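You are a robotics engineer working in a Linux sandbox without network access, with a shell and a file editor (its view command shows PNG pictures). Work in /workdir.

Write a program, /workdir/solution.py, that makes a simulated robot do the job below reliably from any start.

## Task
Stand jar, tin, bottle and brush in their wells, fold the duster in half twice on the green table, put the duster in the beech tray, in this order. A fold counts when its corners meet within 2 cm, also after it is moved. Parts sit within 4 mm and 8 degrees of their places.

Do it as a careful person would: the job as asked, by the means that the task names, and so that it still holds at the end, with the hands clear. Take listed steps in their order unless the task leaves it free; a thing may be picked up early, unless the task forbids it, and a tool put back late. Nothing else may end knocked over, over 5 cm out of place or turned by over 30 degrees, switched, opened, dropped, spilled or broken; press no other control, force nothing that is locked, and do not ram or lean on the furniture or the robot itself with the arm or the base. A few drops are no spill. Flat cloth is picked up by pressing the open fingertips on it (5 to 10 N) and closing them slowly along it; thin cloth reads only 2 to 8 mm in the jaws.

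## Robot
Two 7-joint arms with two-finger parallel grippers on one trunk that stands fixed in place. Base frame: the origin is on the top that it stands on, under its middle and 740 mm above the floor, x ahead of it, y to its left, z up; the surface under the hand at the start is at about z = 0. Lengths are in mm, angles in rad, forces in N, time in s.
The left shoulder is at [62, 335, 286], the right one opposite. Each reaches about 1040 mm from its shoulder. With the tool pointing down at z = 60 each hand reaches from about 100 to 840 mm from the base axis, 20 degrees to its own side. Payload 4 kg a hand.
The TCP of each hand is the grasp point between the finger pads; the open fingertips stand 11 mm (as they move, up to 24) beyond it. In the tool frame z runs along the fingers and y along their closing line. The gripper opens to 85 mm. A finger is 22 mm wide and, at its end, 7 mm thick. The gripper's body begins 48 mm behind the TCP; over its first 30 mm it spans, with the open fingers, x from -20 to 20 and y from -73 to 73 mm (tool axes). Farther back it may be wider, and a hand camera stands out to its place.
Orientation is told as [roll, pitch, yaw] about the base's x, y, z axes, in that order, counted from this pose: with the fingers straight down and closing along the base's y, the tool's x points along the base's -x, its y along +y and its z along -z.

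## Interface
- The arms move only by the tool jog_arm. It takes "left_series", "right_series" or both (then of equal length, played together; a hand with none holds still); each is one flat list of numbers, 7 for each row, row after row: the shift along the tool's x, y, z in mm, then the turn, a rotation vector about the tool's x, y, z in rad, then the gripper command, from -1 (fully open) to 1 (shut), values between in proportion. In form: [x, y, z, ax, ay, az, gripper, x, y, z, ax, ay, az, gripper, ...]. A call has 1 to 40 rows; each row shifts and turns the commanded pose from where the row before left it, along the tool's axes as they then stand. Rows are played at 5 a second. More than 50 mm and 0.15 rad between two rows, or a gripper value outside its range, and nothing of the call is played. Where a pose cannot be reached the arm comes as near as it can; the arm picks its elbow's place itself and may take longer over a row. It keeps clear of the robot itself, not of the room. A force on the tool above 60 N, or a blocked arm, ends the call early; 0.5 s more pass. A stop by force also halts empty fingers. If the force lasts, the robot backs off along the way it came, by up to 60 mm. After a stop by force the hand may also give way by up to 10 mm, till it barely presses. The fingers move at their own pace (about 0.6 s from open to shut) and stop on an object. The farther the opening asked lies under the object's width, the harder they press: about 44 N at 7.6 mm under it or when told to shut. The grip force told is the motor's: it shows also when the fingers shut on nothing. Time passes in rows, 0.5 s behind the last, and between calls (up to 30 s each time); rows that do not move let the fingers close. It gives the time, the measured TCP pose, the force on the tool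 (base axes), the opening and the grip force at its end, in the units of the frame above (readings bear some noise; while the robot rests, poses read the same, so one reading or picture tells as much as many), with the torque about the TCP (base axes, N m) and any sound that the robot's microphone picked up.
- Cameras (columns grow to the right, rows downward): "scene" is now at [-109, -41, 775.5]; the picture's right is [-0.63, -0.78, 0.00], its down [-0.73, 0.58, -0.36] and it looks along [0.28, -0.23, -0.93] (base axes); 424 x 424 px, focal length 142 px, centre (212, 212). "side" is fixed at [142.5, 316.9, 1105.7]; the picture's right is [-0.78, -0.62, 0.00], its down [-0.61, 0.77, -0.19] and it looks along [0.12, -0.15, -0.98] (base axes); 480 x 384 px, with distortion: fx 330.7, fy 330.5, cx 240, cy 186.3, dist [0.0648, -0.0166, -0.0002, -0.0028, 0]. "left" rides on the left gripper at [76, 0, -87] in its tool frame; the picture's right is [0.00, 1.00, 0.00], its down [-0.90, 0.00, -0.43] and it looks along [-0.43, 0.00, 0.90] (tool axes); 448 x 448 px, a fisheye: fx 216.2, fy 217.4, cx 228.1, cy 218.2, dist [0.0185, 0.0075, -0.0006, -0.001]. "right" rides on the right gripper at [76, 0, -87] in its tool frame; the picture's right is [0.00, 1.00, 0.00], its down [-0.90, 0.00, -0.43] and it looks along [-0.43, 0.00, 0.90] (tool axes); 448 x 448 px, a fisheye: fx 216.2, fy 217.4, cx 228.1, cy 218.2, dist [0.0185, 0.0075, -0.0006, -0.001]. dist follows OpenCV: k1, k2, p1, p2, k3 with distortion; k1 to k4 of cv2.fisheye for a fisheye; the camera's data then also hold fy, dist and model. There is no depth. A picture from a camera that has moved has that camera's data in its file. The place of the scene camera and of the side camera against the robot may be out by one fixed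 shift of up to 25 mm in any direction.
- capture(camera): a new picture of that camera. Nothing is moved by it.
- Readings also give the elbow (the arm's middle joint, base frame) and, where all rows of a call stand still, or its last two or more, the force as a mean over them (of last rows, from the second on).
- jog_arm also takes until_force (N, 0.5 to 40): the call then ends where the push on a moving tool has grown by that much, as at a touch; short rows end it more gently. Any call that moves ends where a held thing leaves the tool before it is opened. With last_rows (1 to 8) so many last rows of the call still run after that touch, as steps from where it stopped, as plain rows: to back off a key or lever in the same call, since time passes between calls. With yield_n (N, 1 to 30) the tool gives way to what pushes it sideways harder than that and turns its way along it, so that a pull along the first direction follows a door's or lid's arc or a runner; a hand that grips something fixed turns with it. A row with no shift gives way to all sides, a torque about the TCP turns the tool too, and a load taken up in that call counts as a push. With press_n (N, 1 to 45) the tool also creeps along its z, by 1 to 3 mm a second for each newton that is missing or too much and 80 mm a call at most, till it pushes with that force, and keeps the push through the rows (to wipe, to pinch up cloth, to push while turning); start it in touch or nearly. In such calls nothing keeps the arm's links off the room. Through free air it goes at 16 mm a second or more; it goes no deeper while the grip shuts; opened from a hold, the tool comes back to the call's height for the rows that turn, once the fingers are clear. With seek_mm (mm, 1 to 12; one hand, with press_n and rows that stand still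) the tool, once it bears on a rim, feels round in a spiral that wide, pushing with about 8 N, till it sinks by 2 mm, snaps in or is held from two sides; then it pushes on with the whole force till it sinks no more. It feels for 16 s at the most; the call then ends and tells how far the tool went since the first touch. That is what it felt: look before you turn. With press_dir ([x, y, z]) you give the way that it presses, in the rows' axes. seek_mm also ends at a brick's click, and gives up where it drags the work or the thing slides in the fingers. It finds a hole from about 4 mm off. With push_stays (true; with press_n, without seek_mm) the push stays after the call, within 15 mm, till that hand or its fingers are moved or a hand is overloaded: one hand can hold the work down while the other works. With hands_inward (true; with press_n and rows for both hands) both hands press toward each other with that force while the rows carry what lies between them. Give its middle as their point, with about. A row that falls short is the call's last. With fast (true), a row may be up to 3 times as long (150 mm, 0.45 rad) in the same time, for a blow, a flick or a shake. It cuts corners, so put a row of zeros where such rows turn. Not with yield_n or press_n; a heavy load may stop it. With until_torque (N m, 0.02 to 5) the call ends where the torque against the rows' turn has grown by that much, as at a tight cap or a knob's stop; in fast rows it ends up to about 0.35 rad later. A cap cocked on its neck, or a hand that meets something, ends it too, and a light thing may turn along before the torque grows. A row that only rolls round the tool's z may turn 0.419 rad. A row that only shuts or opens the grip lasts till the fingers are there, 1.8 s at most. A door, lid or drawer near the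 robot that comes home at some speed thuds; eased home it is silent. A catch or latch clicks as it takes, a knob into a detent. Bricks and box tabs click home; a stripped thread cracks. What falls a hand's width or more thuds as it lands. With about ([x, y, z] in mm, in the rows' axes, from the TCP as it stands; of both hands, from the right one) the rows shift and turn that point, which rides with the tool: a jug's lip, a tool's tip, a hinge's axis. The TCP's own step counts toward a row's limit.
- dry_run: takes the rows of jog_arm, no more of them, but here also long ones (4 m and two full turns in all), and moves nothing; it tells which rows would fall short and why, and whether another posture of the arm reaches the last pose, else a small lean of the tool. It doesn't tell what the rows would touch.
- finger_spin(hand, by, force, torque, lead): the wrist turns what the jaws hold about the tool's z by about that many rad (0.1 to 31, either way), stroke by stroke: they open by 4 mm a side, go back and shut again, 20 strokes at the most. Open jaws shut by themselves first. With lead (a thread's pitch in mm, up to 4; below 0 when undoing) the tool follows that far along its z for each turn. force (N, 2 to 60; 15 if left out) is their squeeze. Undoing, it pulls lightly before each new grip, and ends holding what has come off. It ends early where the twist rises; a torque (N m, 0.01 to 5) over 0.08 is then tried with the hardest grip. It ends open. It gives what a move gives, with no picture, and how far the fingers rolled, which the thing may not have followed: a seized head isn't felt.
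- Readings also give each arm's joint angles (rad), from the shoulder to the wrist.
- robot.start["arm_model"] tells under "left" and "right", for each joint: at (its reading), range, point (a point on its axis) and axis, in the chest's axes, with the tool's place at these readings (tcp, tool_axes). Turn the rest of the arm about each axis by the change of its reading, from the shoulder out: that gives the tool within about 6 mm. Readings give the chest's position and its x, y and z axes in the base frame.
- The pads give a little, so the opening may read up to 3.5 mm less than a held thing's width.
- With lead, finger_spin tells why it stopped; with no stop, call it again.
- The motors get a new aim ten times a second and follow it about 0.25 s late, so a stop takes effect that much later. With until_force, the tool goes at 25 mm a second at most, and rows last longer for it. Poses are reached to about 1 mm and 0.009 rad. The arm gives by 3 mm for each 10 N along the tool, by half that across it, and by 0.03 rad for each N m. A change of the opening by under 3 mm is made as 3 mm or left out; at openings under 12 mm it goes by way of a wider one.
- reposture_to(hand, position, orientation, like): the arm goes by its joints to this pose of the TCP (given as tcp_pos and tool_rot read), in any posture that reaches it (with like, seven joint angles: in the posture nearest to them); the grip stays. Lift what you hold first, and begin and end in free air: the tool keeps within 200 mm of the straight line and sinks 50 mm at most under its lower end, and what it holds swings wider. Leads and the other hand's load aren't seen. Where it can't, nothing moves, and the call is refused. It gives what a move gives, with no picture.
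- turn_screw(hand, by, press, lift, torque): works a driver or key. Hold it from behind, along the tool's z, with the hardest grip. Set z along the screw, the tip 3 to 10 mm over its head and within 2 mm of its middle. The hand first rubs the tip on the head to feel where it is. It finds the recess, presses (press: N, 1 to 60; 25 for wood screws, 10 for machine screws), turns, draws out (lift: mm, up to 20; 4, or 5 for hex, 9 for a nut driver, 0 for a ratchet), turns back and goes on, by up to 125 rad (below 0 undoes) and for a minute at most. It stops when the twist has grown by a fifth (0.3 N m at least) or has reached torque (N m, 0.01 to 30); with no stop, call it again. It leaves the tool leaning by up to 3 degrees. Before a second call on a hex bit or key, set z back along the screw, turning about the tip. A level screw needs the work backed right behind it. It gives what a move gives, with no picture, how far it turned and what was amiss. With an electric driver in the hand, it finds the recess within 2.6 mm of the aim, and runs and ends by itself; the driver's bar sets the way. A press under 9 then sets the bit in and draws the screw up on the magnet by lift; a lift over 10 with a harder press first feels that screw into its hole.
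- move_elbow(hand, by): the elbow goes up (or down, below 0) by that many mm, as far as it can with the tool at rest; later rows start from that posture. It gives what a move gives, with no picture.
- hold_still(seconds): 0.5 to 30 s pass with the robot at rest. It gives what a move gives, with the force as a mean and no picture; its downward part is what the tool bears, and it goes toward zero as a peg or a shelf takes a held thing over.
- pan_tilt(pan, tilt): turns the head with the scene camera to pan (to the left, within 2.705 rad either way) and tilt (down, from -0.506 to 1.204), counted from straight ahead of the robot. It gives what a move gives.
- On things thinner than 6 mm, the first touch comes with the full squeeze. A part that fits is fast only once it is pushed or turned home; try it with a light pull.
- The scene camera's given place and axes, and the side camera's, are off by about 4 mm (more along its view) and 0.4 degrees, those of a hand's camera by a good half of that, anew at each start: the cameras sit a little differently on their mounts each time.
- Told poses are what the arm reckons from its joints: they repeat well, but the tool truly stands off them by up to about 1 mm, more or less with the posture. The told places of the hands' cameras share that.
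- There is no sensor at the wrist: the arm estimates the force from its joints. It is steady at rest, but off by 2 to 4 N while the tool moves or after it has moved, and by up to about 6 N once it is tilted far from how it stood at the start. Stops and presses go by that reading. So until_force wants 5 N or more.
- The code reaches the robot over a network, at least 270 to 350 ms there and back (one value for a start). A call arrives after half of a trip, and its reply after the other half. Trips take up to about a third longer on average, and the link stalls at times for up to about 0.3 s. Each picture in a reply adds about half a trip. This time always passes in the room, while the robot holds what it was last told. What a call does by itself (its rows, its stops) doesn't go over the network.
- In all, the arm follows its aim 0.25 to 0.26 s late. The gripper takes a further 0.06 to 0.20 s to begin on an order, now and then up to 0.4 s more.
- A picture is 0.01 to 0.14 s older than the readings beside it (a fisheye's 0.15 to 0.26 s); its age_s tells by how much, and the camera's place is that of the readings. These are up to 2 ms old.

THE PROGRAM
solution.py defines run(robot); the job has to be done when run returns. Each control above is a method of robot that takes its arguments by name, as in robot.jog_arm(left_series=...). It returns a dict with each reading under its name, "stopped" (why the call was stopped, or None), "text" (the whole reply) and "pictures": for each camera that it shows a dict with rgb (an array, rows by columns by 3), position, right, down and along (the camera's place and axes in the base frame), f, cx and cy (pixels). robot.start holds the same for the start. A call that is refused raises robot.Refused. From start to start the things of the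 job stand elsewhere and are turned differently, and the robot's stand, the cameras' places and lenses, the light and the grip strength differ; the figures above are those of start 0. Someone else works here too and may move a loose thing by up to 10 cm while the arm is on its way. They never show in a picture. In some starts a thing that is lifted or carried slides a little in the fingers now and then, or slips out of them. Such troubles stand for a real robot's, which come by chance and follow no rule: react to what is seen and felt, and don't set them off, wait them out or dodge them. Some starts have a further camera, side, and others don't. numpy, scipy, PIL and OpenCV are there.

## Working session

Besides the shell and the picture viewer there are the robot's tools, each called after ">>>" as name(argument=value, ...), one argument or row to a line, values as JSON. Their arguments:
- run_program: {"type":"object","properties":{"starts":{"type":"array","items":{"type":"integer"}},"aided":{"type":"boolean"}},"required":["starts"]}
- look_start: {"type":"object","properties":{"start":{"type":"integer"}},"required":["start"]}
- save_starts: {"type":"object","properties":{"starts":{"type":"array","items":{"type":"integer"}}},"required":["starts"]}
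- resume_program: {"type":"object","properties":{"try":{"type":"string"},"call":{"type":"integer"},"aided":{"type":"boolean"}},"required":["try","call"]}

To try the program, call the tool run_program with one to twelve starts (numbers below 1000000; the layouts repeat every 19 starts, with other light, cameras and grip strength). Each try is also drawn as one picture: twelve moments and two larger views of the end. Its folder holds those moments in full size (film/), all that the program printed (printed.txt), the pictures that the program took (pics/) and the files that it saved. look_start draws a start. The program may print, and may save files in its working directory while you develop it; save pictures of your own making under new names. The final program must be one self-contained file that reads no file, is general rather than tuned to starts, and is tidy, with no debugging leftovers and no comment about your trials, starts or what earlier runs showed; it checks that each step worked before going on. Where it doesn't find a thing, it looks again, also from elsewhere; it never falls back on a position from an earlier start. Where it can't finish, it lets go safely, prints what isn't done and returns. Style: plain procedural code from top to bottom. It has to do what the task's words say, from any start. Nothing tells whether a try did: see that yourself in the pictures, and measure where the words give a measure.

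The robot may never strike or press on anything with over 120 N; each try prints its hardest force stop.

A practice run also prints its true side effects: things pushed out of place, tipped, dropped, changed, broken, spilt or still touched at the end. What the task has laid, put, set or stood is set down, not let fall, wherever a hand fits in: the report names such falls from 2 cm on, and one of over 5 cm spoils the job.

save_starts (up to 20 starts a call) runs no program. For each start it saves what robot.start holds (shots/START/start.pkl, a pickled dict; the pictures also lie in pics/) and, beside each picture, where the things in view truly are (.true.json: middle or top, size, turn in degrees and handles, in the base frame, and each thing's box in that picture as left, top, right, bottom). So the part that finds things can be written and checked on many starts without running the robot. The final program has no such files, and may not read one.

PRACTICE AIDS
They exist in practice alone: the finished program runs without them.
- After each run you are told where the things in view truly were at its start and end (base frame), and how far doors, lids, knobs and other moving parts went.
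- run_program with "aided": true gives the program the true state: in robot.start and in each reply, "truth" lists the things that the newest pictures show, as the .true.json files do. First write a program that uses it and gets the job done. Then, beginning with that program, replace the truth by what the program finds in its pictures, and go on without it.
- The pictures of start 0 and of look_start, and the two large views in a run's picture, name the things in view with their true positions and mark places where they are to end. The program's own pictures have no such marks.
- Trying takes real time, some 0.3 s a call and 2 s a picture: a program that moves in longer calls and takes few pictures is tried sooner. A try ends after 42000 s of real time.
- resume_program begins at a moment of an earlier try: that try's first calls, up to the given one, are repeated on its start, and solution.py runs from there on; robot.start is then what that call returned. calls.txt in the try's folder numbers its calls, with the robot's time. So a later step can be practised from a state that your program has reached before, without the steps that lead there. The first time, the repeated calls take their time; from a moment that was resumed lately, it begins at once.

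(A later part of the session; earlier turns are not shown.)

```bash
cd /workdir; cat src/i_duster.py dev/xc.py dev/x32.py dev/harness.py
```

```text
# ---------------------------------------------------------------- spreading, folding and putting away

# How two hands lift and lay the cloth: the distance between them, the cloth's width and hanging length, the run of the lay,
# how far they draw back as they lift, how far the wrists lean ahead at the end, their openings before and after, their pace.
SPREAD = dict(span=200.0, width=DUSTER, hang=DUSTER - 34, run=DUSTER + 70, draw=90.0, lead=-0.35,
              opening=PINCH_OPENING, release=30.0, step=30.0)
FIRST_FOLD = dict(span=278.0, width=DUSTER, hang=150.0, run=255.0, draw=0.0, lead=0.0,
                  opening=PINCH_OPENING, release=26.0, step=25.0)
SECOND_FOLD = dict(span=134.0, width=DUSTER / 2, hang=115.0, run=195.0, draw=0.0, lead=0.4,
                   opening=WIDE_OPENING, release=20.0, step=15.0)
# A pinch near a corner would tuck it under, so it keeps this far from the crosses.
CORNER_CLEARANCE = 32.0
# The folded duster is scooped up at its closed corner, with one fingertip this far in from it and the other on the table.
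SCOOP = dict(inner=40.0, opening=56.0)


def clear_part(sight, trace):
    """The part of a trace that is not near a corner, nor near an end where a corner may be hidden."""
    clear = np.ones(len(trace), bool)
    for _, place, _ in sight["crosses"]:
        clear &= norm(trace - place) > CORNER_CLEARANCE
    usable = 11 + np.flatnonzero(clear[11:-11])
    return trace[usable[0]:usable[-1] + 1] if len(usable) else trace[:0]


def body_side(sight, point, line):
    """The direction across the line in which more of the cloth lies."""
    side = across(unit(line))
    return side * (1 if side @ (at_height(sight["points"][sight["mask"]].mean(0)) - point) > 0 else -1)


def edge_holds(sight):
    """Pairs of points that seem to lie on one edge, best first: (cost, points, their ways to each other, span)."""
    pairs = []
    for trace in sight["traces"]:
        part = clear_part(sight, trace)
        excess = max(len(part) - int(SPREAD["span"] / 4), 0) // 2
        part = part[excess:len(part) - excess]
        if len(part) > 29 and norm(part[0] - part[-1]) > 112:
            span = 4.0 * (len(part) - 1)
            inwards = unit(part[8] - part[0]), unit(part[-9] - part[-1])
            pairs.append(((SPREAD["span"] - span) / 50, (part[0], part[-1]), inwards, span))
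    for (score_a, a, arms_a), (score_b, b, arms_b) in itertools.combinations(sight["crosses"], 2):
        line = unit(b - a)
        inwards = arms_a[np.argmax(arms_a @ line)], arms_b[np.argmax(arms_b @ -line)]
        points = a + inwards[0] * CORNER_CLEARANCE, b + inwards[1] * CORNER_CLEARANCE
        straight = min(inwards[0] @ line, inwards[1] @ -line)
        if 120 < norm(points[1] - points[0]) < SPREAD["span"] + 10 and straight > 0.75:
            pairs.append((2.4 - score_a - score_b + 4 * (1 - straight), points, inwards, SPREAD["span"]))
    return sorted(((cost + DICE.uniform(0, 0.4), *rest) for cost, *rest in pairs), key=lambda pair: pair[0])


def plan_spread(sight, inset):
    """The best plan to open the duster further with both hands, pinching this far inside a stripe."""
    def next_cost(ends, ways):
        middles = ends - ways * CROSSES_APART / 2
        return np.minimum(line_cost(middles, across(ways), FIRST_FOLD["span"]), 0.5 + line_cost(middles, ways, FIRST_FOLD["span"]))

    best, pairs = {"cost": np.inf}, edge_holds(sight)[:4]
    lanes_found = pair_lanes(SPREAD, next_cost) if pairs else None
    for cost, points, inwards, span in pairs:
        if cost + 0.3 < best["cost"]:
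            body = body_side(sight, np.mean(points, 0), points[1] - points[0])
            plan = plan_pair(np.array(points) + body * inset, inwards, body, dict(SPREAD, span=span), lanes_found)
            print("edge", round(span), round(cost, 2), round(plan["cost"], 2))  # DEBUG
            best = min(best, dict(plan, cost=plan["cost"] + cost, floor=lanes_found[2].min()), key=lambda option: option["cost"])
    return best


def single_holds(sight):
    """Points to lift the duster by with one hand: (cost, point, the direction to the hem). Best is an end of a long stripe."""
    holds_found = []
    for trace in sight["traces"]:
        part = clear_part(sight, trace)
        for point in part[[0, len(part) // 2, -1]] if len(part) else []:
            index = np.argmin(norm(trace - point))
            hem = -body_side(sight, point, trace[index + 4] - trace[index - 4])
            holds_found.append((-max(index, len(trace) - index) / 50 - len(trace) / 100, point, hem))
    for score, place, ways in sight["crosses"]:
        holds_found += [(-score / 2, place + way * CORNER_CLEARANCE, -other) for way, other in (ways, ways[::-1])]
    inner = at_height(sight["points"][ndimage.binary_erosion(sight["mask"], iterations=12)])
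    for point in DICE.permutation(inner)[:20]:
        if all(norm(point - place) > 2 * CORNER_CLEARANCE for _, place, _ in sight["crosses"]):
            holds_found.append((1 - norm(point - sight["box"][0]) / 200, point, unit(point - sight["box"][0])))
    return holds_found


def hang_and_lay(sight):
    """Lift the duster with one hand until it hangs, and draw it out, edges upward, where both hands reach it."""
    hang = 1.25 * DUSTER
    hold_costs, points, hems = (np.repeat(part, 12, 0) for part in zip(*single_holds(sight)))
    turns = np.tile(np.arange(12) * np.pi / 6, len(points) // 12)
    hold_costs = hold_costs + 0.5 * np.cos(turns) ** 2 + DICE.uniform(0, 0.3, len(turns))
    options = []
    for hand in HANDS:
        takes = pinching(hand, points, angle_of(hems) + turns)
        take_costs = solo_cost(hand, takes) + footing_cost(takes)
        if take_costs.min() > 4:
            continue
        ends, ways, costs = lanes(hang + 20, 190, [hand])
        waists = [ends - ways * back for back in (0, 0.7 * hang)]
        costs = costs + sum(reach_cost(each, waist) for each in HANDS for waist in waists) / 2 + reach_cost(hand, ends - ways * hang)
        ends, ways, costs = best_lanes(ends, ways, costs)
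        costs = costs + line_cost(ends - ways * 110, ways, 160.0) + DICE.uniform(0, 0.2, len(costs))
        tips = laying_tips(ends, ways, hang, hang + 90)
        facings = angle_of(-ways)[:, None] + turns[:12, None, None]
        paths = holding(hand, tips + 0 * facings[..., None], facings)
        lay_costs = costs + solo_cost(hand, paths).max(-1)
        twists = 0.5 * (1 - np.cos(turns[:, None] - turns[:12]))
        total = (hold_costs + take_costs)[:, None] + twists + lay_costs.min(1)
        take, spin = np.unravel_index(np.argmin(total), total.shape)
        lane = np.argmin(lay_costs[spin])
        options.append((total.min(), hand, (takes[0][take], takes[1][take]), (paths[0][spin, lane], paths[1][spin, lane]),
                        ends[lane] - ways[lane] * hang / 2))
    if not options:
        raise Trouble("no hand can get at the duster")
    cost, hand, take, path, middle = min(options, key=lambda option: option[0])
    print("hang", hand, round(cost, 2), tips_of(take).round(), "->", tips_of(path)[[0, -1]].round().tolist())  # DEBUG
    pinch({hand: take})
    carry_alone(hand, sight["box"][0], path, hang + 130, 30.0)
    expect_duster(middle)
    let_go([hand])


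def plan_first_fold(lines):
    """The cloth is to hang from one of these middle lines, so that its halves fall together, and be laid down like that."""
    def next_cost(ends, ways):
        return line_cost(ends - ways * DUSTER / 4, ways, SECOND_FOLD["span"])

    best, lanes_found = {"cost": np.inf}, pair_lanes(FIRST_FOLD, next_cost)
    for (doubt, (a, b), inward), sign in itertools.product(lines, (1, -1)):
        line = unit(b - a)
        style = dict(FIRST_FOLD, span=min(norm(b - a), CROSSES_APART) + 12)
        plan = plan_pair((a - 6 * line, b + 6 * line), (line, -line), inward * sign, style, lanes_found)
        plan.update(doubt=doubt, sign=sign)  # DEBUG
        best = min(best, dict(plan, cost=plan["cost"] + doubt / 10 + 0.2 * (sign < 0), floor=lanes_found[2].min()),
                   key=lambda option: option["cost"])
    return best


def plan_second_fold(half):
    """The same for the half-folded cloth, whose two layers are caught together by a wide pinch."""
    def next_cost(ends, ways):
        return reach_cost("left", ends) + lying_cost((ends + ways * 30)[:, None])

    points = half["edge"] + half["inward"] * 16, half["fold"] - half["inward"] * 9
    line = unit(points[1] - points[0])
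    style = dict(SECOND_FOLD, span=norm(points[1] - points[0]) + 3)
    lanes_found = pair_lanes(style, next_cost)
    plans = [plan_pair(points, (line, -line), across(line) * sign, style, lanes_found) for sign in (1, -1)]
    return min(plans, key=lambda option: option["cost"])


def tray_edges():
    box = scene["solids"]["tray"][0]
    return np.concatenate([box_edges((*box[:2], *np.subtract(box[2:], wall)), TRAY_TOP) for wall in (0, 10)])


def look_at_tray():
    """Look straight down on the tray and fit its rim."""
    for _ in range(3):
        middle = scene["solids"]["tray"][0][0]
        view = look_at(middle + UP * TRAY_TOP, 320)
        find_tray([view], middle, 300)
        middle, angle = scene["solids"]["tray"][0][:2]
        contrast, shift, swing = snap(view, tray_edges(), middle, 10.0, 0.06)
        print("tray", round(contrast, 2), (middle + shift).round(), round(math.degrees(angle + swing), 1))  # DEBUG
        if contrast > 0.6:
            scene["solids"]["tray"] = (middle + shift, angle + swing, *TRAY_SIZE), TRAY_TOP
            return
    raise Trouble("the tray cannot be made out")


def plan_stowing(quarter):
    """Plan to scoop the folded duster up at its closed corner and lay it in the tray along a diagonal."""
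    tray, angle = scene["solids"]["tray"][0][:2]
    closed, hang = quarter["closed"], DUSTER / math.sqrt(2) - SCOOP["inner"]
    stations = np.array([(-190, hang + 45), (-150, hang + 32), (-122, hang + 12), (-85, hang - 15), (-12, 0.52 * hang),
                         (46, 0.22 * hang), (116 - SCOOP["inner"], 18)])
    point = quarter["corner"] - closed * (SCOOP["inner"] - SCOOP["opening"] / 2)
    options = []
    for hand, spin, flip, way in itertools.product(HANDS, (-np.pi / 2, np.pi / 2), (0, 1), heading(angle + np.arange(0.5, 4) * np.pi / 2)):
        take = pinching(hand, point, angle_of(closed) + spin, 0.1 * closed)
        tips = at_height(tray + way * stations[:, :1], stations[:, 1])
        lead = way * np.linspace(0, 0.3, len(tips))[:, None]
        path = holding(hand, tips, angle_of(way) + spin + flip * np.pi, lead)
        hem = at_height(tips[:2, None] + across(way) * np.linspace(-40, 40, 3)[:, None], 40.0).reshape(-1, 3)
        cost = (solo_cost(hand, take) + footing_cost(take) + np.max(strain(hand, path) + tight(room_gap(hand, path), 10, 50))
                + 0.03 * np.max(wrap(facing_of(path[1]) - angle_of(tips - SHOULDER[hand])) ** 2) + 0.5 * flip
                + 2 * norm(lean_of(path[1][-1]) - lead[-1]) ** 2 + np.max(missed_cost(hand, path))
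                + tight(things_gap(hem, ("duster", "board", "tray")), 0, 25) + tight(feet_gap(hem).min(), -10, 30))
        options.append(dict(cost=cost, hand=hand, take=take, path=path, way=way, hang=hang, flip=flip))
    return min(options, key=lambda option: option["cost"])


def stow(quarter):
    """Take the folded duster to the tray."""
    plan = plan_stowing(quarter)
    hand = plan["hand"]
    print("to tray", hand, round(plan["cost"], 2), plan["way"].round(2), lean_of(plan["path"][1][-1]).round(2), plan["flip"])  # DEBUG
    arm["plan"] = plan  # DEBUG
    if plan["cost"] > 6:
        raise Trouble("no hand can take the duster from there to the tray")
    pinch({hand: plan["take"]}, SCOOP["opening"], -1.8)
    carry_alone(hand, quarter["corner"] - quarter["closed"] * 130, plan["path"], plan["hang"] + 120, 20.0)
    expect_duster(scene["solids"]["tray"][0][0])
    let_go([hand], 24.0, plan["way"] * 0.4)


def release_duster():
    """After a mishap: set the cloth down and lift the hands clear."""
    shut = [hand for hand in HANDS if arm[hand, "opening"] < 1]
    if shut:
        expect_duster(np.mean([pose_of(hand)[0] for hand in shut], 0))
    if any(holds(hand) for hand in shut):
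        let_go(shut)
    low = [hand for hand in HANDS if pose_of(hand)[0][2] < 130]
    for hand in HANDS:
        arm[hand, "opening"] = max(arm[hand, "opening"], 30.0)
    if low:
        jog({hand: [pose_of(hand), (at_height(pose_of(hand)[0], 140), pose_of(hand)[1])] for hand in low})
    part_hands()


def open_duster(sight, tries):
    """Take the unfolded duster one step on. Tells whether that was its first fold."""
    lines = [line for line in middle_lines(sight) if line[0] < 8 + 2 * tries["flat"]] if sight["area"] > 0.84 else []
    tries["flat"] += sight["area"] > 0.84
    if lines:
        plan = plan_first_fold(lines)
        print("fold plan", round(plan["cost"], 2), round(plan.get("floor", 9), 2))  # DEBUG
        if plan["cost"] < plan.get("floor", 0) + 4 + tries["flat"] / 2:
            record("flat", sight, plan)  # DEBUG
            lift_and_lay(plan)
            return True
    stuck, tries["area"] = abs(sight["area"] - tries["area"]) < 0.05 and sight["area"] < 0.7, sight["area"]
    plan = plan_spread(sight, 16.0 * (stuck or half_of(sight) is not None))
    if plan["cost"] < plan.get("floor", 0) + 6 and not (stuck and DICE.random() < 0.3):
        lift_and_lay(plan)
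    else:
        hang_and_lay(sight)
    return False


def fold_and_stow():
    """Spread the duster, fold it twice and lay it in the tray. After each step it is looked at; a bad fold is made anew."""
    folds, smoothed, tries = 0, False, dict(flat=0, area=0.0)
    for _ in range(60):
        try:
            sight = look_at_duster(*[(400.0, 2.0), (320.0, 4.0), (240.0, 8.0)][folds])
            quarter = quarter_of(sight) if folds == 2 else None
            half = half_of(sight) if folds and not quarter else None
            record(folds, sight, quarter or half, smoothed)  # DEBUG
            if quarter and ground(sight["box"][0]) == TRAY_FLOOR:
                return
            elif quarter and not smoothed:
                smoothed = True
                spine = min(quarter["ways"], key=lambda way: way @ scene["lay"])
                smooth(sight["box"][0] - spine * extent(sight, sight["box"][0], -spine), -spine, 7.0)
                look_at_tray()
            elif quarter:
                stow(quarter)
            elif half and not smoothed and folds == 1:
                smoothed = True
                smooth(half["fold"], half["inward"], 3.0)
            elif half and half["error"] < 24:
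                plan = plan_second_fold(half)
                print("second plan", round(plan["cost"], 2))  # DEBUG
                if plan["cost"] > 12:
                    folds = 0
                    continue
                folds, smoothed, scene["lay"] = 2, False, plan["way"]
                lift_and_lay(plan)
            elif folds:
                folds, tries = 0, dict(flat=0, area=0.0)
            elif open_duster(sight, tries):
                folds, smoothed = 1, False
        except Trouble as trouble:
            print(f"Looking again: {trouble}.")
            release_duster()
    raise Trouble("the duster could not be folded")
def rel2(tag,hand,way):
    capture('scene'); C=true_corners()-tips_of(pose_of(hand)); a=across(way)
    print('!',tag,' '.join(f'({c@way:.0f},{c@a:.0f},{c[2]:.0f})' for c in C),opening_of(hand))
def frame(robot,run='062_start11',k=6):
    spy=resume(robot,run,k); spy.quiet=True
    s=look_at_duster(240.,8.); q=quarter_of(s); C=true_corners(); m=s['box'][0]
    lay=np.array([-.5,-.87,0]); sp=-min(q['ways'],key=lambda w:w@lay); F=-max(q['ways'],key=lambda w:w@lay)
    return s,q,m,sp,F
def edge_carry(edge,out,inner,width,length,diag=False,tilt=.1,depth=-1.8,lead=.3,release=24.,land=0.,n=4):
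    hand='left'; tray,angle=scene["solids"]["tray"][0][:2]; hang=length-inner*.6; point=edge-out*(inner-width/2); half=length/2
    st=np.array([(-half-80,hang+45),(-half-35,hang+28),(-half-8+land,hang+8),(-half+25+land,hang-14),(-half*.15,.55*hang),(half*.4,.24*hang),(half+6-inner*.7,18)])
    opts=[]
    for spin,way in itertools.product((-np.pi/2,np.pi/2),heading(angle+(np.arange(4)+.5*diag)*np.pi/2)):
        take=pinching(hand,point,angle_of(out)+spin,tilt*out); tips=at_height(tray+way*st[:,:1],st[:,1]); L=way*np.linspace(0,lead,len(tips))[:,None]
        path=holding(hand,tips,angle_of(way)+spin,L)
        opts.append((solo_cost(hand,take)+np.max(strain(hand,path))+.03*np.max(wrap(facing_of(path[1])-angle_of(tips-SHOULDER[hand]))**2)+2*norm(lean_of(path[1][-1])-L[-1])**2,take,path,way))
    c,take,path,way=min(opts,key=lambda o:o[0])
    pinch({hand:take},width,depth); rel2(f'lifted {arm["shut"]}',hand,out); shot('lifted',hand,edge,70,n)
    body=edge-out*length*.6; height=hang+120; shares=np.array([0,.2,.5,.8,1]); start=tips_of(pose_of(hand))
    carry({hand:holding(hand,at_height(start+(body-start)*shares[:,None],np.linspace(start[2],height,5)),facing_of(pose_of(hand)[1]))},20); rel2('air',hand,out)
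    above=holding(hand,at_height(tips_of(path)[0],height),facing_of(path[1][0]))
    travel(hand,above,lowest=min(above[0][2],pose_of(hand)[0][2]),step=30); rel2('there',hand,way); shot('there',hand,tips_of(pose_of(hand))-UP*70,120,n)
    carry({hand:path},20); rel2('laid',hand,way); shot('laid',hand,tray,120,n)
    expect_duster(tray); let_go([hand],release,way*lead*1.3); s=look_at_duster(240.,8.); rel2('end',hand,way); print('!',gaps()); closeup(tray,'end',dist=250,half=130); save_crops(n)
def trail_test(q,turns,h,L,n=4,logs=(),inner=40.,width=56.,spin=None,step=15.):
    "turns: list of (length, heading change) for the tips' path"
    hand='left'; d=q['closed']; tray,angle=scene["solids"]["tray"][0][:2]; hang=221-inner
    T=q['corner']-d*221; a=angle_of(d); P=[(T,a)]
    for length,da in turns:
        m=max(1,round(max(length/20,abs(da)/.12)))
        for i in range(m): T=T+heading(a+da/m/2)*length/m; a+=da/m; P.append((T,a))
    way=max(heading(angle+(np.arange(4)+.5)*np.pi/2),key=lambda w:w@heading(a)); print('! end tips',T.round(),(tray-way*105).round(),round(math.degrees(a)),round(math.degrees(angle_of(way))))
    Ts=np.array([p[0] for p in P]); As=np.array([p[1] for p in P]); tips=at_height(Ts+heading(As)*L,h)
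    if spin is None: spin=min((-np.pi/2,np.pi/2),key=lambda s:np.abs(wrap(As+s-angle_of(tips-SHOULDER[hand]))).max())
    take=pinching(hand,q['corner']-d*(inner-width/2),angle_of(d)+spin,.1*d)
    pinch({hand:take},width,-1.8); rel2(f'lifted {arm["shut"]}',hand,d)
    path=holding(hand,tips,As+spin); last=0
    for k in [int(f*len(P)) for f in logs]+[len(P)]:
        carry({hand:(path[0][last:k],path[1][last:k])},step); last=k; rel2(f'at {k}',hand,heading(As[k-1])); shot(f'{k}',hand,tips[k-1]*[1,1,.3]-heading(As[k-1])*50,140,n)
    end=at_height(tray+way*(118-inner),18); s=np.array([.35,.7,1]); z=np.array([.72,.38,0])
    ends=at_height(tips[-1]+(end-tips[-1])*s[:,None],18+(h-18)*z)
    carry({hand:holding(hand,ends,angle_of(way)+spin,way*.3*s[:,None])},step); rel2('laid',hand,way); shot('laid',hand,tray,130,n)
    expect_duster(tray); let_go([hand],24.,way*.4); s=look_at_duster(240.,8.); print('!',gaps()); closeup(tray,'end',dist=250,half=130); save_crops(n)
def run(robot):
    s,q,m,sp,F=frame(robot); R=np.radians
    a0=math.degrees(angle_of(q['closed']))%360
    trail_test(q,[(80,R(85-a0)),(310,0),(60,R(35)),(215,0),(130,R(-73)),(45,0)],115.,116.,logs=(.03,.3,.5,.8,.93))


# ================= development harness
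import time, pickle, traceback
class Spy:
    def __init__(s,robot):
        s.r=robot; s.start=robot.start; s.Refused=robot.Refused; s.n=0; s.truth=robot.start.get('truth'); s.k=0; s.quiet=False; s.t0=time.time()
    def __getattr__(s,name):
        f=getattr(s.r,name)
        def g(**k):
            r=f(**k); s.n+=1
            if r.get('truth'): s.truth=r['truth']
            odd=[l for l in r['text'].split('\n') if not l.startswith(('left_','right_','chest','head','time','left joints','right joints','truth'))and l.strip() and 'as much as was asked' not in l and 'sank and bears' not in l]
            if name=='capture':
                s.k+=1
                if not s.quiet: print(f'   [{s.n}] picture v{s.k:03d} {k["camera"]}')
                pickle.dump(dict(picture=r['pictures'][k['camera']],camera=k['camera'],truth=r.get('truth'),readings={a:b for a,b in arm['readings'].items() if a not in('pictures','truth')},
                                 scene={a:b for a,b in scene.items() if 'views' not in a}),open(f'v{s.k:03d}.pkl','wb'))
            elif odd and name!='dry_run': print(f'   [{s.n}] {name} t={r.get("time_s")}',[o[:200] for o in odd])
            return r
        return g
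def truth(name):
    T=arm['robot'].truth; T=T['things'] if isinstance(T,dict) else T
    for t in T:
        if name in t['name'] and 'centre' in t: return t
def show(h):
    r=arm['readings']; print('   ',h,r[h+'_tcp_pos'],r[h+'_tool_rot'],'F',r[h+'_contact_force'],'open',r[h+'_opening'],'ff',r[h+'_finger_force'],r[h+'_joint angles'],'elbow off',round(float(norm(elbow_and_wrist(h,pose_of(h))[0]-r[h+'_elbow']))))
def clock(tag=''): print(f'   == {tag} call {arm["robot"].n} sim {arm["readings"]["time_s"]} wall {time.time()-arm["robot"].t0:.0f}')

import builtins
_log=open('log.txt','w')
def print(*a,**k):
    """everything goes to log.txt; only marked lines to the console"""
    builtins.print(*a,file=_log,flush=True)
    if a and isinstance(a[0],str) and a[0].startswith(('TROUBLE','Not ','!')): builtins.print(*a)
def resume(robot,run,k):
    """take up the scene of an earlier run's k-th picture"""
    spy=Spy(robot); arm['robot']=spy; note(robot.start)
    scene.update(pickle.load(open(f'/workdir/runs/{run}/v{k:03d}.pkl','rb'))['scene'])
    for h in HANDS: arm[h,'opening'],arm[h,'load'],arm[h,'missed']=opening_of(h),NO_LOAD,[]
    return spy
def true_corners():
    t=truth('duster') if arm['robot'].truth else None
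    return None if t is None else np.array(t['own_corners'])
def report(sight):
    C=true_corners(); k=arm['robot'].k
    print(f'sight v{k:03d} t={arm["readings"]["time_s"]:.0f} area {sight["area"]:.2f} whole {sight["whole"]}',[(round(c[0],2),c[1][:2].round().tolist()) for c in sight['crosses']])
    if C is not None: print('   true',C.round().tolist(),truth('duster')['lies_open'],'gaps',[round(float(norm(C[i]-C[j]))) for i in range(4) for j in range(i)])
    cv2.imwrite(f's{k:03d}.png',draw_sight(sight,C))
def draw_sight(sight,C=None):
    P=sight['points']; im=sample(sight['view']['rgb'],project(sight['view'],P)).clip(0,255).astype(np.uint8)[::-1,::-1,::-1].copy()
    px=lambda p:tuple(int(round(v)) for v in ((P[-1,-1]-p)[1::-1]/2))
    for p in sight['outline'][::3]: im[px(p)[::-1]]=(0,255,255)
    for k,t in enumerate(sight['traces'][:3]):
        if len(t)>20: cv2.polylines(im,[np.array([px(p) for p in t])],False,((0,160,0),(0,140,255),(0,0,0))[k],1); cv2.putText(im,str(4*len(t)-4),px(t[len(t)//2]),0,.35,(0,255,255))
    for s,p,arms in sight['crosses']:
        for a in arms: cv2.line(im,px(p),px(p+a*16),(0,0,255),1)
        cv2.putText(im,f'{s:.1f}',px(p-arms.sum(0)*25),0,.35,(255,255,255))
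    for q in (C if C is not None else []): cv2.circle(im,px(q),2,(255,0,255),-1)
    return im
# end of shared
def closeup(point,name,hands=HANDS,slant=0.0,side=None,dist=140,half=45):
    v=look_at(point,dist,list(hands),slant=slant,side=side); c=project(v,point); r=half*v['f']/norm(point-v['position'])
    g=np.stack(np.meshgrid(np.linspace(-r,r,300),np.linspace(-r,r,300)),-1)+c
    im=bgr8(sample(v['rgb'],g))
    C=true_corners()
    for q in (C if C is not None else []): cv2.circle(im,tuple(int(x) for x in (project(v,q)-c+r)/r*150),2,(255,0,255),-1)
    cv2.putText(im,name,(2,12),0,.45,(255,255,255)); arm.setdefault('crops',[]).append(im); save_crops(); return v
def bgr8(im): return np.clip(im,0,255).astype(np.uint8)[...,::-1].copy()
def save_crops(n=5):
    ims=list(arm['crops'])
    while len(ims)%n: ims.append(ims[0]*0)
    cv2.imwrite('/workdir/out/crops.png' if False else 'crops.png',np.vstack([np.hstack(ims[k:k+n]) for k in range(0,len(ims),n)]))

import json
def gaps():
    C=true_corners(); return [] if C is None else [round(float(norm(C[i]-C[j]))) for i in range(4) for j in range(i)]
def shot(tag,cam,point,half=170,n=5):
    v=capture(cam); c=project(v,point); r=half*v['f']/norm(point-v['position'])
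    g=np.stack(np.meshgrid(np.linspace(-r,r,300),np.linspace(-r,r,300)),-1)
    flip=-1 if v['axes'][2,1]>0 else 1
    im=bgr8(sample(v['rgb'],flip*g+c))
    cv2.putText(im,tag,(2,12),0,.45,(0,255,255)); arm.setdefault('crops',[]).append(im); save_crops(n)
def rel(tag,way,look=True):
    if look: capture('scene')
    C=true_corners(); m=C.mean(0); a=across(way)
    print('!',tag,' '.join(f'({(c-m)@way:.0f},{(c-m)@a:.0f},z{c[2]:.0f})' for c in C),[opening_of(h) for h in HANDS])
def plain(x):
    if isinstance(x,dict): return {k:plain(v) for k,v in x.items() if k not in('paths','take','path','lines')}
    return np.round(x,3).tolist() if isinstance(x,(np.ndarray,np.floating)) else x
OUT=[]
def record(stage,sight,m,smoothed=False):
    C=true_corners(); p=arm.get('plan') or {}
    d=dict(stage=stage,v=arm['robot'].k,call=arm['robot'].n,t=arm['readings']['time_s'],area=sight['area'],smoothed=smoothed,C=None if C is None else C.tolist(),m=plain(m),plan=plain(p),lifted=arm.get('lifted'),shut=arm.get('shut'),tray=bool(ground(sight['box'][0])==TRAY_FLOOR))
    if 'paths' in p: d['leans']=[lean_of(p['paths'][h][1][-1]).round(2).tolist() for h in HANDS]; d['swing']=float(wrap(angle_of(p['lines'][-1])-angle_of(p['lines'][0]))); d['takeleans']=[lean_of(p['take'][h][1]).round(2).tolist() for h in HANDS]
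    open('rec.jsonl','a').write(json.dumps(d,default=float)+'\n')
    g=gaps()
    if g and stage!=0: OUT.append(f'F{d["t"]:.0f}' if stage=='flat' else ('x' if m is None else 'h' if 'fold' in m else 't' if d['tray'] else 'q')+str(sorted(g)[1] if stage==1 else max(g)))
```

```bash
cd /workdir; cat src/g_duster_sight.py; cat dev/lay.py dev/lib.py dev/t21.py
```

```text
# ---------------------------------------------------------------- seeing the duster

# The duster is a square with a white stripe along each edge; near each corner two stripes cross.
DUSTER, HEM = 312.0, 24.0
CROSSES_APART = DUSTER - 2 * HEM
STRIPE_ANGLES = np.radians(np.arange(0, 180, 5))


def slid(image, offset):
    """The image of a 2 mm grid, read at this offset from each of its points."""
    matrix = np.float32([[1, 0, offset[1] / 2], [0, 1, offset[0] / 2]])
    return cv2.warpAffine(image, matrix, image.shape[::-1], flags=cv2.INTER_LINEAR | cv2.WARP_INVERSE_MAP)


def read_at(sight, image, points):
    """The values of one of the sight's images at these points."""
    return sample(image, (np.asarray(points) - sight["points"][0, 0])[..., 1::-1] / 2)


def stripes_of(rgb, blue):
    """For each direction, how surely each point lies on a white stripe with blue cloth beside it."""
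    red = np.log(rgb[..., 0] + 6)
    warmth = red - np.log(rgb[..., 2] + 6)
    maps = []
    for way in heading(STRIPE_ANGLES):
        lines = [sum(slid(image, way * s) for s in (-4, 0, 4)) / 3 for image in (red, warmth, blue)]
        reds, warmths, blues = ([slid(line, across(way) * s) for s in (-10, 10)] for line in lines)
        maps.append(np.clip((lines[0] - np.maximum(*reds)) / 0.3, 0, 1) * np.maximum(*blues)
                    * np.clip((lines[1] - np.minimum(*warmths) - 0.1) / 0.2, 0, 1) * above(-lines[1], -0.25, 0.05))
    return np.array(maps, np.float32)


def follow_stripe(sight, ridges, point, angle):
    """Points along the stripe from this point on, in this direction, 4 mm apart."""
    turns, asides = (a.ravel() for a in np.meshgrid(np.radians([0, -5, 5, -10, 10, -15, 15]), [0, -1, 1]))
    points, last_seen = [point], 0
    while len(points) - last_seen < 6 and len(points) < 85:
        ways = heading(angle + turns)
        steps = points[-1] + 4 * ways + across(ways) * asides[:, None]
        row, column = np.clip((steps - sight["points"][0, 0])[:, :2].T / 2, 0, len(sight["points"]) - 1)
        layer = np.round((angle + turns) / STRIPE_ANGLES[1]) % len(STRIPE_ANGLES)
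        scores = ndimage.map_coordinates(ridges, [layer, row, column], order=1)
        best = np.argmax(scores - 0.25 * np.abs(turns) - 0.01 * np.abs(asides)) if scores.max() > 0.33 else 0
        points.append(steps[best])
        angle += turns[best] / 2
        if scores[best] > 0.33:
            last_seen = len(points) - 1
    return points[:last_seen + 1]


def straight_part(trace):
    """The longest part of a trace that keeps to one direction."""
    ways = unit(trace[4:] - trace[:-4])
    for count in range(min(len(ways), int(DUSTER / 4) - 2), 0, -1):
        for first in range(len(ways) - count + 1):
            part = trace[first:first + count + 4]
            if (ways[first:first + count] @ unit(part[-1] - part[0])).min() > 0.85:
                return part
    return trace


def traces_of(sight):
    """The visible pieces of stripe, longest first, each as a row of points 4 mm apart."""
    ridges = np.array([cv2.GaussianBlur(layer, (0, 0), 1.3) for layer in sight["stripes"]])
    strength = ridges.max(0) * ndimage.binary_dilation(sight["mask"], iterations=3)
    unused, traces = np.ones_like(strength), []
    for _ in range(30):
        index = np.unravel_index(np.argmax(strength * unused), strength.shape)
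        if strength[index] * unused[index] < 0.55:
            break
        angle = np.angle(np.sum(ridges[(slice(None), *index)] ** 2 * np.exp(2j * STRIPE_ANGLES))) / 2
        point = at_height(sight["points"][index])
        trace = follow_stripe(sight, ridges, point, angle + np.pi)[::-1] + follow_stripe(sight, ridges, point, angle)[1:]
        trace = straight_part(np.array(trace))
        if len(trace) > 10 and read_at(sight, unused, trace).mean() > 0.4 and read_at(sight, strength, trace).mean() > 0.55:
            traces.append(trace)
        for near in (point, *trace):
            cv2.circle(unused, tuple(int(v) for v in np.round((near - sight["points"][0, 0])[1::-1] / 2)), 4, 0, -1)
    return sorted(traces, key=len, reverse=True)


def crosses_of(sight):
    """The corners that lie open, best first: (score, the cross's place, the two directions of its long arms)."""
    stripes, count = sight["stripes"], len(STRIPE_ANGLES)
    arms = []
    for index, way in enumerate(heading(np.r_[STRIPE_ANGLES, STRIPE_ANGLES + np.pi])):
        exact = stripes[index % count]
        loose = ndimage.maximum_filter(np.max([stripes[(index + turn_by) % count] for turn_by in (-2, 0, 2)], 0), 3)
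        long_arm = (slid(loose, way * 30) + slid(loose, way * 44)) / 2
        arms.append((slid(exact, way * -14) + 0.02) * (slid(exact, way * 14) + 0.02) * (0.15 + 0.85 * long_arm)
                    * (1 - 0.8 * slid(exact, way * -36)))
    scores = np.array([(arms[index] * arms[(index + count // 2) % (2 * count)]) ** 0.25 for index in range(2 * count)])
    best, turns = scores.max(0) * sight["mask"], scores.argmax(0)
    crosses = []
    while best.max() > 0.5 and len(crosses) < 5:
        index = np.unravel_index(np.argmax(best), best.shape)
        distance = norm(sight["points"] - sight["points"][index])
        weights = np.maximum(best - 0.6 * best[index], 0) * (distance < 7)
        way = heading(turns[index] * np.pi / count)
        crosses.append((float(best[index]), at_height(np.tensordot(weights, sight["points"], 2) / weights.sum()),
                        np.array([way, across(way)])))
        best = best * (distance > 18)
    return crosses


def read_duster(view, middle, z=3.0):
    """What a view shows of the duster: its outline, its stripes and its open corners. None if it is not there."""
    points = grid(middle, 320, 2, z)
    pixels = project(view, points)
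    seen = sample(view["free"], pixels) > 0.9
    blue = (sample(view["blue"], pixels) * (seen & (box_distance(points, scene["table"]) < 80))).astype(np.float32)
    sight = {"points": points, "view": view, "stripes": stripes_of(sample(view["rgb"], pixels), blue)}
    disc = cv2.getStructuringElement(cv2.MORPH_ELLIPSE, (9, 9))
    mask = cv2.morphologyEx(cv2.medianBlur((blue > 0.5).astype(np.uint8), 3), cv2.MORPH_CLOSE, disc)
    sight["mask"] = mask = ndimage.binary_fill_holes(largest_part(mask))
    sight["area"] = 4.0 * mask.sum() / DUSTER ** 2
    if sight["area"] < 0.05:
        return None
    sight["whole"] = seen[ndimage.binary_dilation(mask, iterations=3)].all() and not (mask[[0, -1]].any() or mask[:, [0, -1]].any())
    sight["outline"] = at_height(points[mask & ~ndimage.binary_erosion(mask)])
    centre, size, degrees = cv2.minAreaRect(sight["outline"][:, :2].astype(np.float32))
    sight["box"] = at_height(centre), math.radians(degrees), *size
    sight["crosses"], sight["traces"] = crosses_of(sight), traces_of(sight)
    return sight


def look_at_duster(distance=400.0, thickness=3.0):
    """Look straight down on all of the duster."""
    sight = None
    for attempt in range(4):
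        middle = scene["solids"]["duster"][0][0]
        view = look_at(middle, distance + 40 * attempt)
        sight = read_duster(view, middle, thickness + ground(middle))
        if sight is None:
            find_duster(sweep_table(), scene["table"][0], 750)
            continue
        scene["solids"]["duster"] = sight["box"], 60.0
        if sight["whole"] and norm(sight["box"][0] - middle) < distance / 4:
            break
    if sight is None:
        raise Trouble("the duster cannot be made out")
    report(sight)  # DEBUG
    return sight


def extent(sight, start, way, breadth=30.0):
    """How far the duster reaches from a point along a direction."""
    lines = start + across(way) * np.linspace(-breadth / 2, breadth / 2, 7)[:, None, None] + way * np.arange(0.5, 330)[:, None]
    return read_at(sight, sight["mask"].astype(np.float32), lines).sum(-1).mean()


def stripe_at(sight, point, way, reach=20.0):
    """How far along `way` from the point a stripe runs across; NaN if none does."""
    steps = np.arange(-reach, reach + 0.5)
    layers = (round(angle_of(across(way)) / STRIPE_ANGLES[1]) + np.arange(-3, 4)) % len(STRIPE_ANGLES)
    lines = point + across(way) * np.linspace(-10, 10, 5)[:, None, None] + way * steps[:, None]
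    values = read_at(sight, sight["stripes"][layers].max(0), lines).mean(0)
    weights = np.maximum(values - 0.5 * values.max(), 0) * (np.abs(steps - steps[np.argmax(values)]) < 8)
    return weights @ steps / weights.sum() if values.max() > 0.35 else np.nan


def middle_lines(sight):
    """The middle lines that can be told from a straight edge of the spread duster.

    Each is: how far it is in doubt, its points on the two side stripes, and the way from the straight edge to it.
    """
    lines = []
    for (_, a, _), (_, b, _) in itertools.combinations(sight["crosses"], 2):
        if abs(norm(b - a) - CROSSES_APART) > 9:
            continue
        middle, along = (a + b) / 2, unit(b - a)
        inward = across(along) * np.sign(across(along) @ (sight["box"][0] - middle))
        near, far = (np.array([stripe_at(sight, middle + along * s + inward * depth, inward, 30) for s in (-70, 0, 70)])
                     for depth in (0, CROSSES_APART))
        points = np.array([a, b]) + inward * (CROSSES_APART / 2 + np.mean(near) / 2 + np.minimum(far[[0, 2], None], 0) / 4)
        if np.isnan(points).any():
            continue
        sides = np.array([stripe_at(sight, point, way) for point, way in zip(points, (-along, along))])
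        points = points + np.array([-along, along]) * np.nan_to_num(sides)[:, None]
        hems = np.array([extent(sight, point, way) for point, way in zip(points, (-along, along))])
        doubts = [np.abs(near).max(), np.abs(far).max() / 2, abs(norm(b - a) - CROSSES_APART), abs(sides.sum()) / 2,
                  np.abs(hems - HEM).max() / 2]
        print("line", near.round(1), far.round(1), round(norm(b - a)), sides.round(1), hems.round(1))  # DEBUG
        if not np.isnan(doubts).any():
            lines.append((max(doubts), points, inward))
    return lines


def half_of(sight):
    """Measure the duster after one fold. None if it does not look like that."""
    middle, angle, length, width = sight["box"]
    if not (0.43 < sight["area"] < 0.6 and 295 < max(length, width) < 345 and 140 < min(length, width) < 195):
        return None
    for inward in heading(angle + np.array([0, np.pi]) + np.pi / 2 * (length > width)):
        points = middle - inward * 54 + across(inward) * np.array([-90, 90])[:, None]
        points = points + inward * np.array([[stripe_at(sight, point, inward, 25)] for point in points])
        if not np.isnan(points).any():
            break
    else:
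        return None
    base, along = points.mean(0), unit(points[1] - points[0])
    inward = -across(along)
    depths, hems = (np.array([extent(sight, base + along * s, way) for s in (-105, 0, 105)]) for way in (inward, -inward))
    ends = np.array([[extent(sight, base + inward * s, way) for way in (-along, along)] for s in (25, 100)])
    sides = np.array([[stripe_at(sight, base + inward * s + way * CROSSES_APART / 2, way) for way in (-along, along)] for s in (25, 100)])
    shifts = (ends[:, 1] - ends[:, 0]) / 2
    half = dict(inward=inward, edge=base + along * shifts[0] - inward * min(hems[1], HEM),
                fold=base + along * shifts[1] + inward * depths[1], depths=depths, hems=hems, ends=ends, sides=sides)
    half["error"] = max(2 * np.abs(depths - (CROSSES_APART / 2 - 1)).max(), np.abs(ends.sum(1) - DUSTER).max())
    print("half", depths.round(1), hems.round(1), ends.round(1).tolist(), sides.round(1).tolist())  # DEBUG
    return half


def quarter_of(sight):
    """Measure the duster after two folds. None if it does not look like that."""
    middle, angle, length, width = sight["box"]
    if not (0.19 < sight["area"] < 0.35 and 135 < min(length, width) and max(length, width) < 200):
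        return None
    for first in heading(angle + np.arange(4) * np.pi / 2):
        ways = np.array([first, across(first)])
        points = middle + ways[:, None] * 54 + ways[::-1, None] * np.array([-40, 20])[:, None]
        offsets = np.array([[stripe_at(sight, point, way, 25) for point in pair] for pair, way in zip(points, ways)])
        if not np.isnan(offsets).any():
            break
    else:
        return None
    points = points + ways[:, None] * offsets[..., None]
    alongs = unit(points[:, 1] - points[:, 0])
    cross = points[0, 0] + alongs[0] * np.linalg.solve(alongs[:, :2].T, (points[1, 0] - points[0, 0])[:2])[0]
    ways = alongs[::-1]
    depths, hems = (np.array([[extent(sight, cross - side * s, sign * way, 20.0) for s in (0, 50, 100)] for way, side in zip(ways, alongs)])
                    for sign in (-1, 1))
    closed = -unit(ways.sum(0))
    reach = sight["outline"] @ closed
    quarter = dict(ways=ways, cross=cross, closed=closed, corner=sight["outline"][reach > reach.max() - 3].mean(0), depths=depths, hems=hems)
    quarter["error"] = max(2 * np.abs(depths[:, 0] - CROSSES_APART / 2).max(), np.abs(hems[:, 0] - HEM).max())
    print("quarter", depths.round(1).tolist(), hems.round(1).tolist())  # DEBUG
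    return quarter
exec(open('/workdir/dev/lib.py').read())
from layouts import rect
def true_scene(i):
    T=load(i); S={}
    def yaw(t): return math.radians([v for k,v in t.items() if 'deg' in k or 'turn' in k or 'yaw' in k][0])
    t=T['green table_top']; scene['table']=at_height(np.array(t['top'],float)),yaw(t),*TABLE_SIZE
    for n,k,size,h in(('holder','oak holder',HOLDER_SIZE,HOLDER_TOP),('board','polish board',BOARD_SIZE,BOARD_TOP),('tray','beech tray',TRAY_SIZE,TRAY_TOP)):
        t=T.get(k) or T[k+'_top']; S[n]=(at_height(np.array(t.get('centre') or t['top'],float)),yaw(t),*size),h
    scene['solids']=S
    for n in BANDS: keep_item(n,well_of(n),UP)
    choose_parks()
    return T
def plot(k=0.22):
    im=np.zeros((int(1500*k),int(1900*k),3),np.uint8)
    P=lambda p:(int((1100-p[1])*k),int((1000-p[0])*k))
    def box(b,c): cv2.polylines(im,[np.array([P(q) for q in rect(b[0],b[2:],math.degrees(b[1]))])],True,c,1)
    box(scene['table'],(0,160,0))
    for n,(b,h) in scene['solids'].items(): box(b,(0,200,255) if n!='board' else (180,180,180))
    for f in (*SHOULDER.values(),(0,0)): cv2.circle(im,P(f),int(50*k),(255,255,255),-1)
    return im,P,box
import glob,pickle,sys,json,os,time
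sys.path.insert(0,'/workdir/dev')
for _f in sorted(glob.glob('/workdir/src/[a-y]_*.py')): exec(compile(open(_f).read(),_f,'exec'))
from layouts import load
def start_views(i):
    s=pickle.load(open(f'/workdir/shots/{i}/start.pkl','rb')); note(s)
    return {c:make_view(p,c) for c,p in s['pictures'].items()}
def bgr(im): return np.clip(im,0,255).astype(np.uint8)[...,::-1].copy()
def sheet(ims,n,out='/workdir/out/t.png',scale=1):
    H=max(i.shape[0] for i in ims); W=max(i.shape[1] for i in ims)
    ims=[cv2.copyMakeBorder(i,0,H-i.shape[0],0,W-i.shape[1],0) for i in ims]
    while len(ims)%n: ims.append(ims[0]*0)
    im=np.vstack([np.hstack(ims[k:k+n]) for k in range(0,len(ims),n)])
    cv2.imwrite(out,cv2.resize(im,None,fx=scale,fy=scale,interpolation=cv2.INTER_AREA if scale<1 else cv2.INTER_CUBIC))
def pkl(path):
    d=pickle.load(open(path,'rb')); note(d['readings']); scene.update(d['scene']); v=make_view(d['picture'],d['camera']); v['truth']=d.get('truth'); return v
def run_views(run,ks=None):
    fs=sorted(glob.glob(f'/workdir/runs/{run}/v*.pkl'))
    return [pkl(f) for k,f in enumerate(fs,1) if ks is None or k in ks]
_h=open('/workdir/dev/harness.py').read(); exec(_h[_h.index('def draw_sight'):_h.index('# end of shared') if '# end of shared' in _h else None])
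def duster_truth(v):
    T=v['truth']; T=T['things'] if isinstance(T,dict) else T
    return [t for t in T if t['name']=='duster'][0]
def old_sight(run,k):
    v=pkl(f'/workdir/runs/{run}/v{k:03d}.pkl'); t=duster_truth(v)
    return read_duster(v,at_height(np.array(t['centre']))),np.array(t['own_corners'])
exec(open('/workdir/dev/lay.py').read())
import builtins
ims=[]
for h in HANDS: arm[h,'missed']=[]
for i in ([int(a) for a in sys.argv[1:]] or range(19)):
    t0=time.time(); T=true_scene(i); im,P,box=plot(.2); expect_duster(np.array([350.,0,0]))
    def next_cost(ends, ways):
        middles = ends - ways * CROSSES_APART / 2
        return np.minimum(line_cost(middles, across(ways), FIRST_FOLD["span"]), 0.5 + line_cost(middles, ways, FIRST_FOLD["span"]))
    L=pair_lanes(SPREAD,next_cost); best={'cost':np.inf}
    for k in np.argsort(L[2])[:3]:
        e,w=L[0][k],L[1][k]; m=e-w*130; a=across(w)
        p=plan_pair((m+a*100,m-a*100),(-a,a),-w,SPREAD,L); best=min(best,p,key=lambda o:o['cost'])
    out=f'{i}: spread {L[2].min():.1f}/{best["cost"]:.1f}'
    if best['cost']<np.inf:
        w=best['way']; m=at_height(best['middle'])+w*5; a=across(w); box((m,angle_of(w),312,312),(255,80,0)); cv2.arrowedLine(im,P(m),P(m+w*150),(255,80,0)); expect_duster(m)
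        p=plan_first_fold([(0,np.array([m-a*132,m+a*132]),w),(6,np.array([m-w*132,m+w*132]),a)]); out+=f' first {p.get("floor",0):.1f}/{p["cost"]:.1f}'
        if p['cost']<np.inf:
            w=p['way']; m=at_height(p['middle'])+w*8; box((m,angle_of(w),156,312),(255,255,0)); expect_duster(m); cv2.arrowedLine(im,P(m),P(m+w*80),(255,255,0))
            p=plan_second_fold(dict(inward=w,edge=m-w*78,fold=m+w*78)); out+=f' second {p["cost"]:.1f}'
            if p['cost']<np.inf:
                w2=p['way']; m=at_height(p['middle'])+w2*10; box((m,angle_of(w2),156,156),(255,0,255)); expect_duster(m); cv2.arrowedLine(im,P(m),P(m+w2*80),(255,0,255))
                out+=f' sw {wrap(angle_of(p["lines"][-1])-angle_of(p["lines"][0])):.1f} lean {[lean_of(p["take"][h][1])[:2].round(1).tolist() for h in HANDS]}'
                line=p['lines'][-1]*np.sign(p['lines'][0]@w); d=unit(w2+line)
                p=plan_stowing(dict(closed=d,corner=m+d*108)); out+=f' stow {p["hand"]} {p["cost"]:.1f} f{p["flip"]}'
                cv2.arrowedLine(im,P(tips_of(p['path'])[0]),P(tips_of(p['path'])[-1]),(255,0,255))
    print(out,f'{time.time()-t0:.0f}s',flush=True)
    cv2.putText(im,str(i),(3,14),0,.5,(255,255,255)); ims.append(im[:240])
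sheet(ims,5,scale=.85)
```

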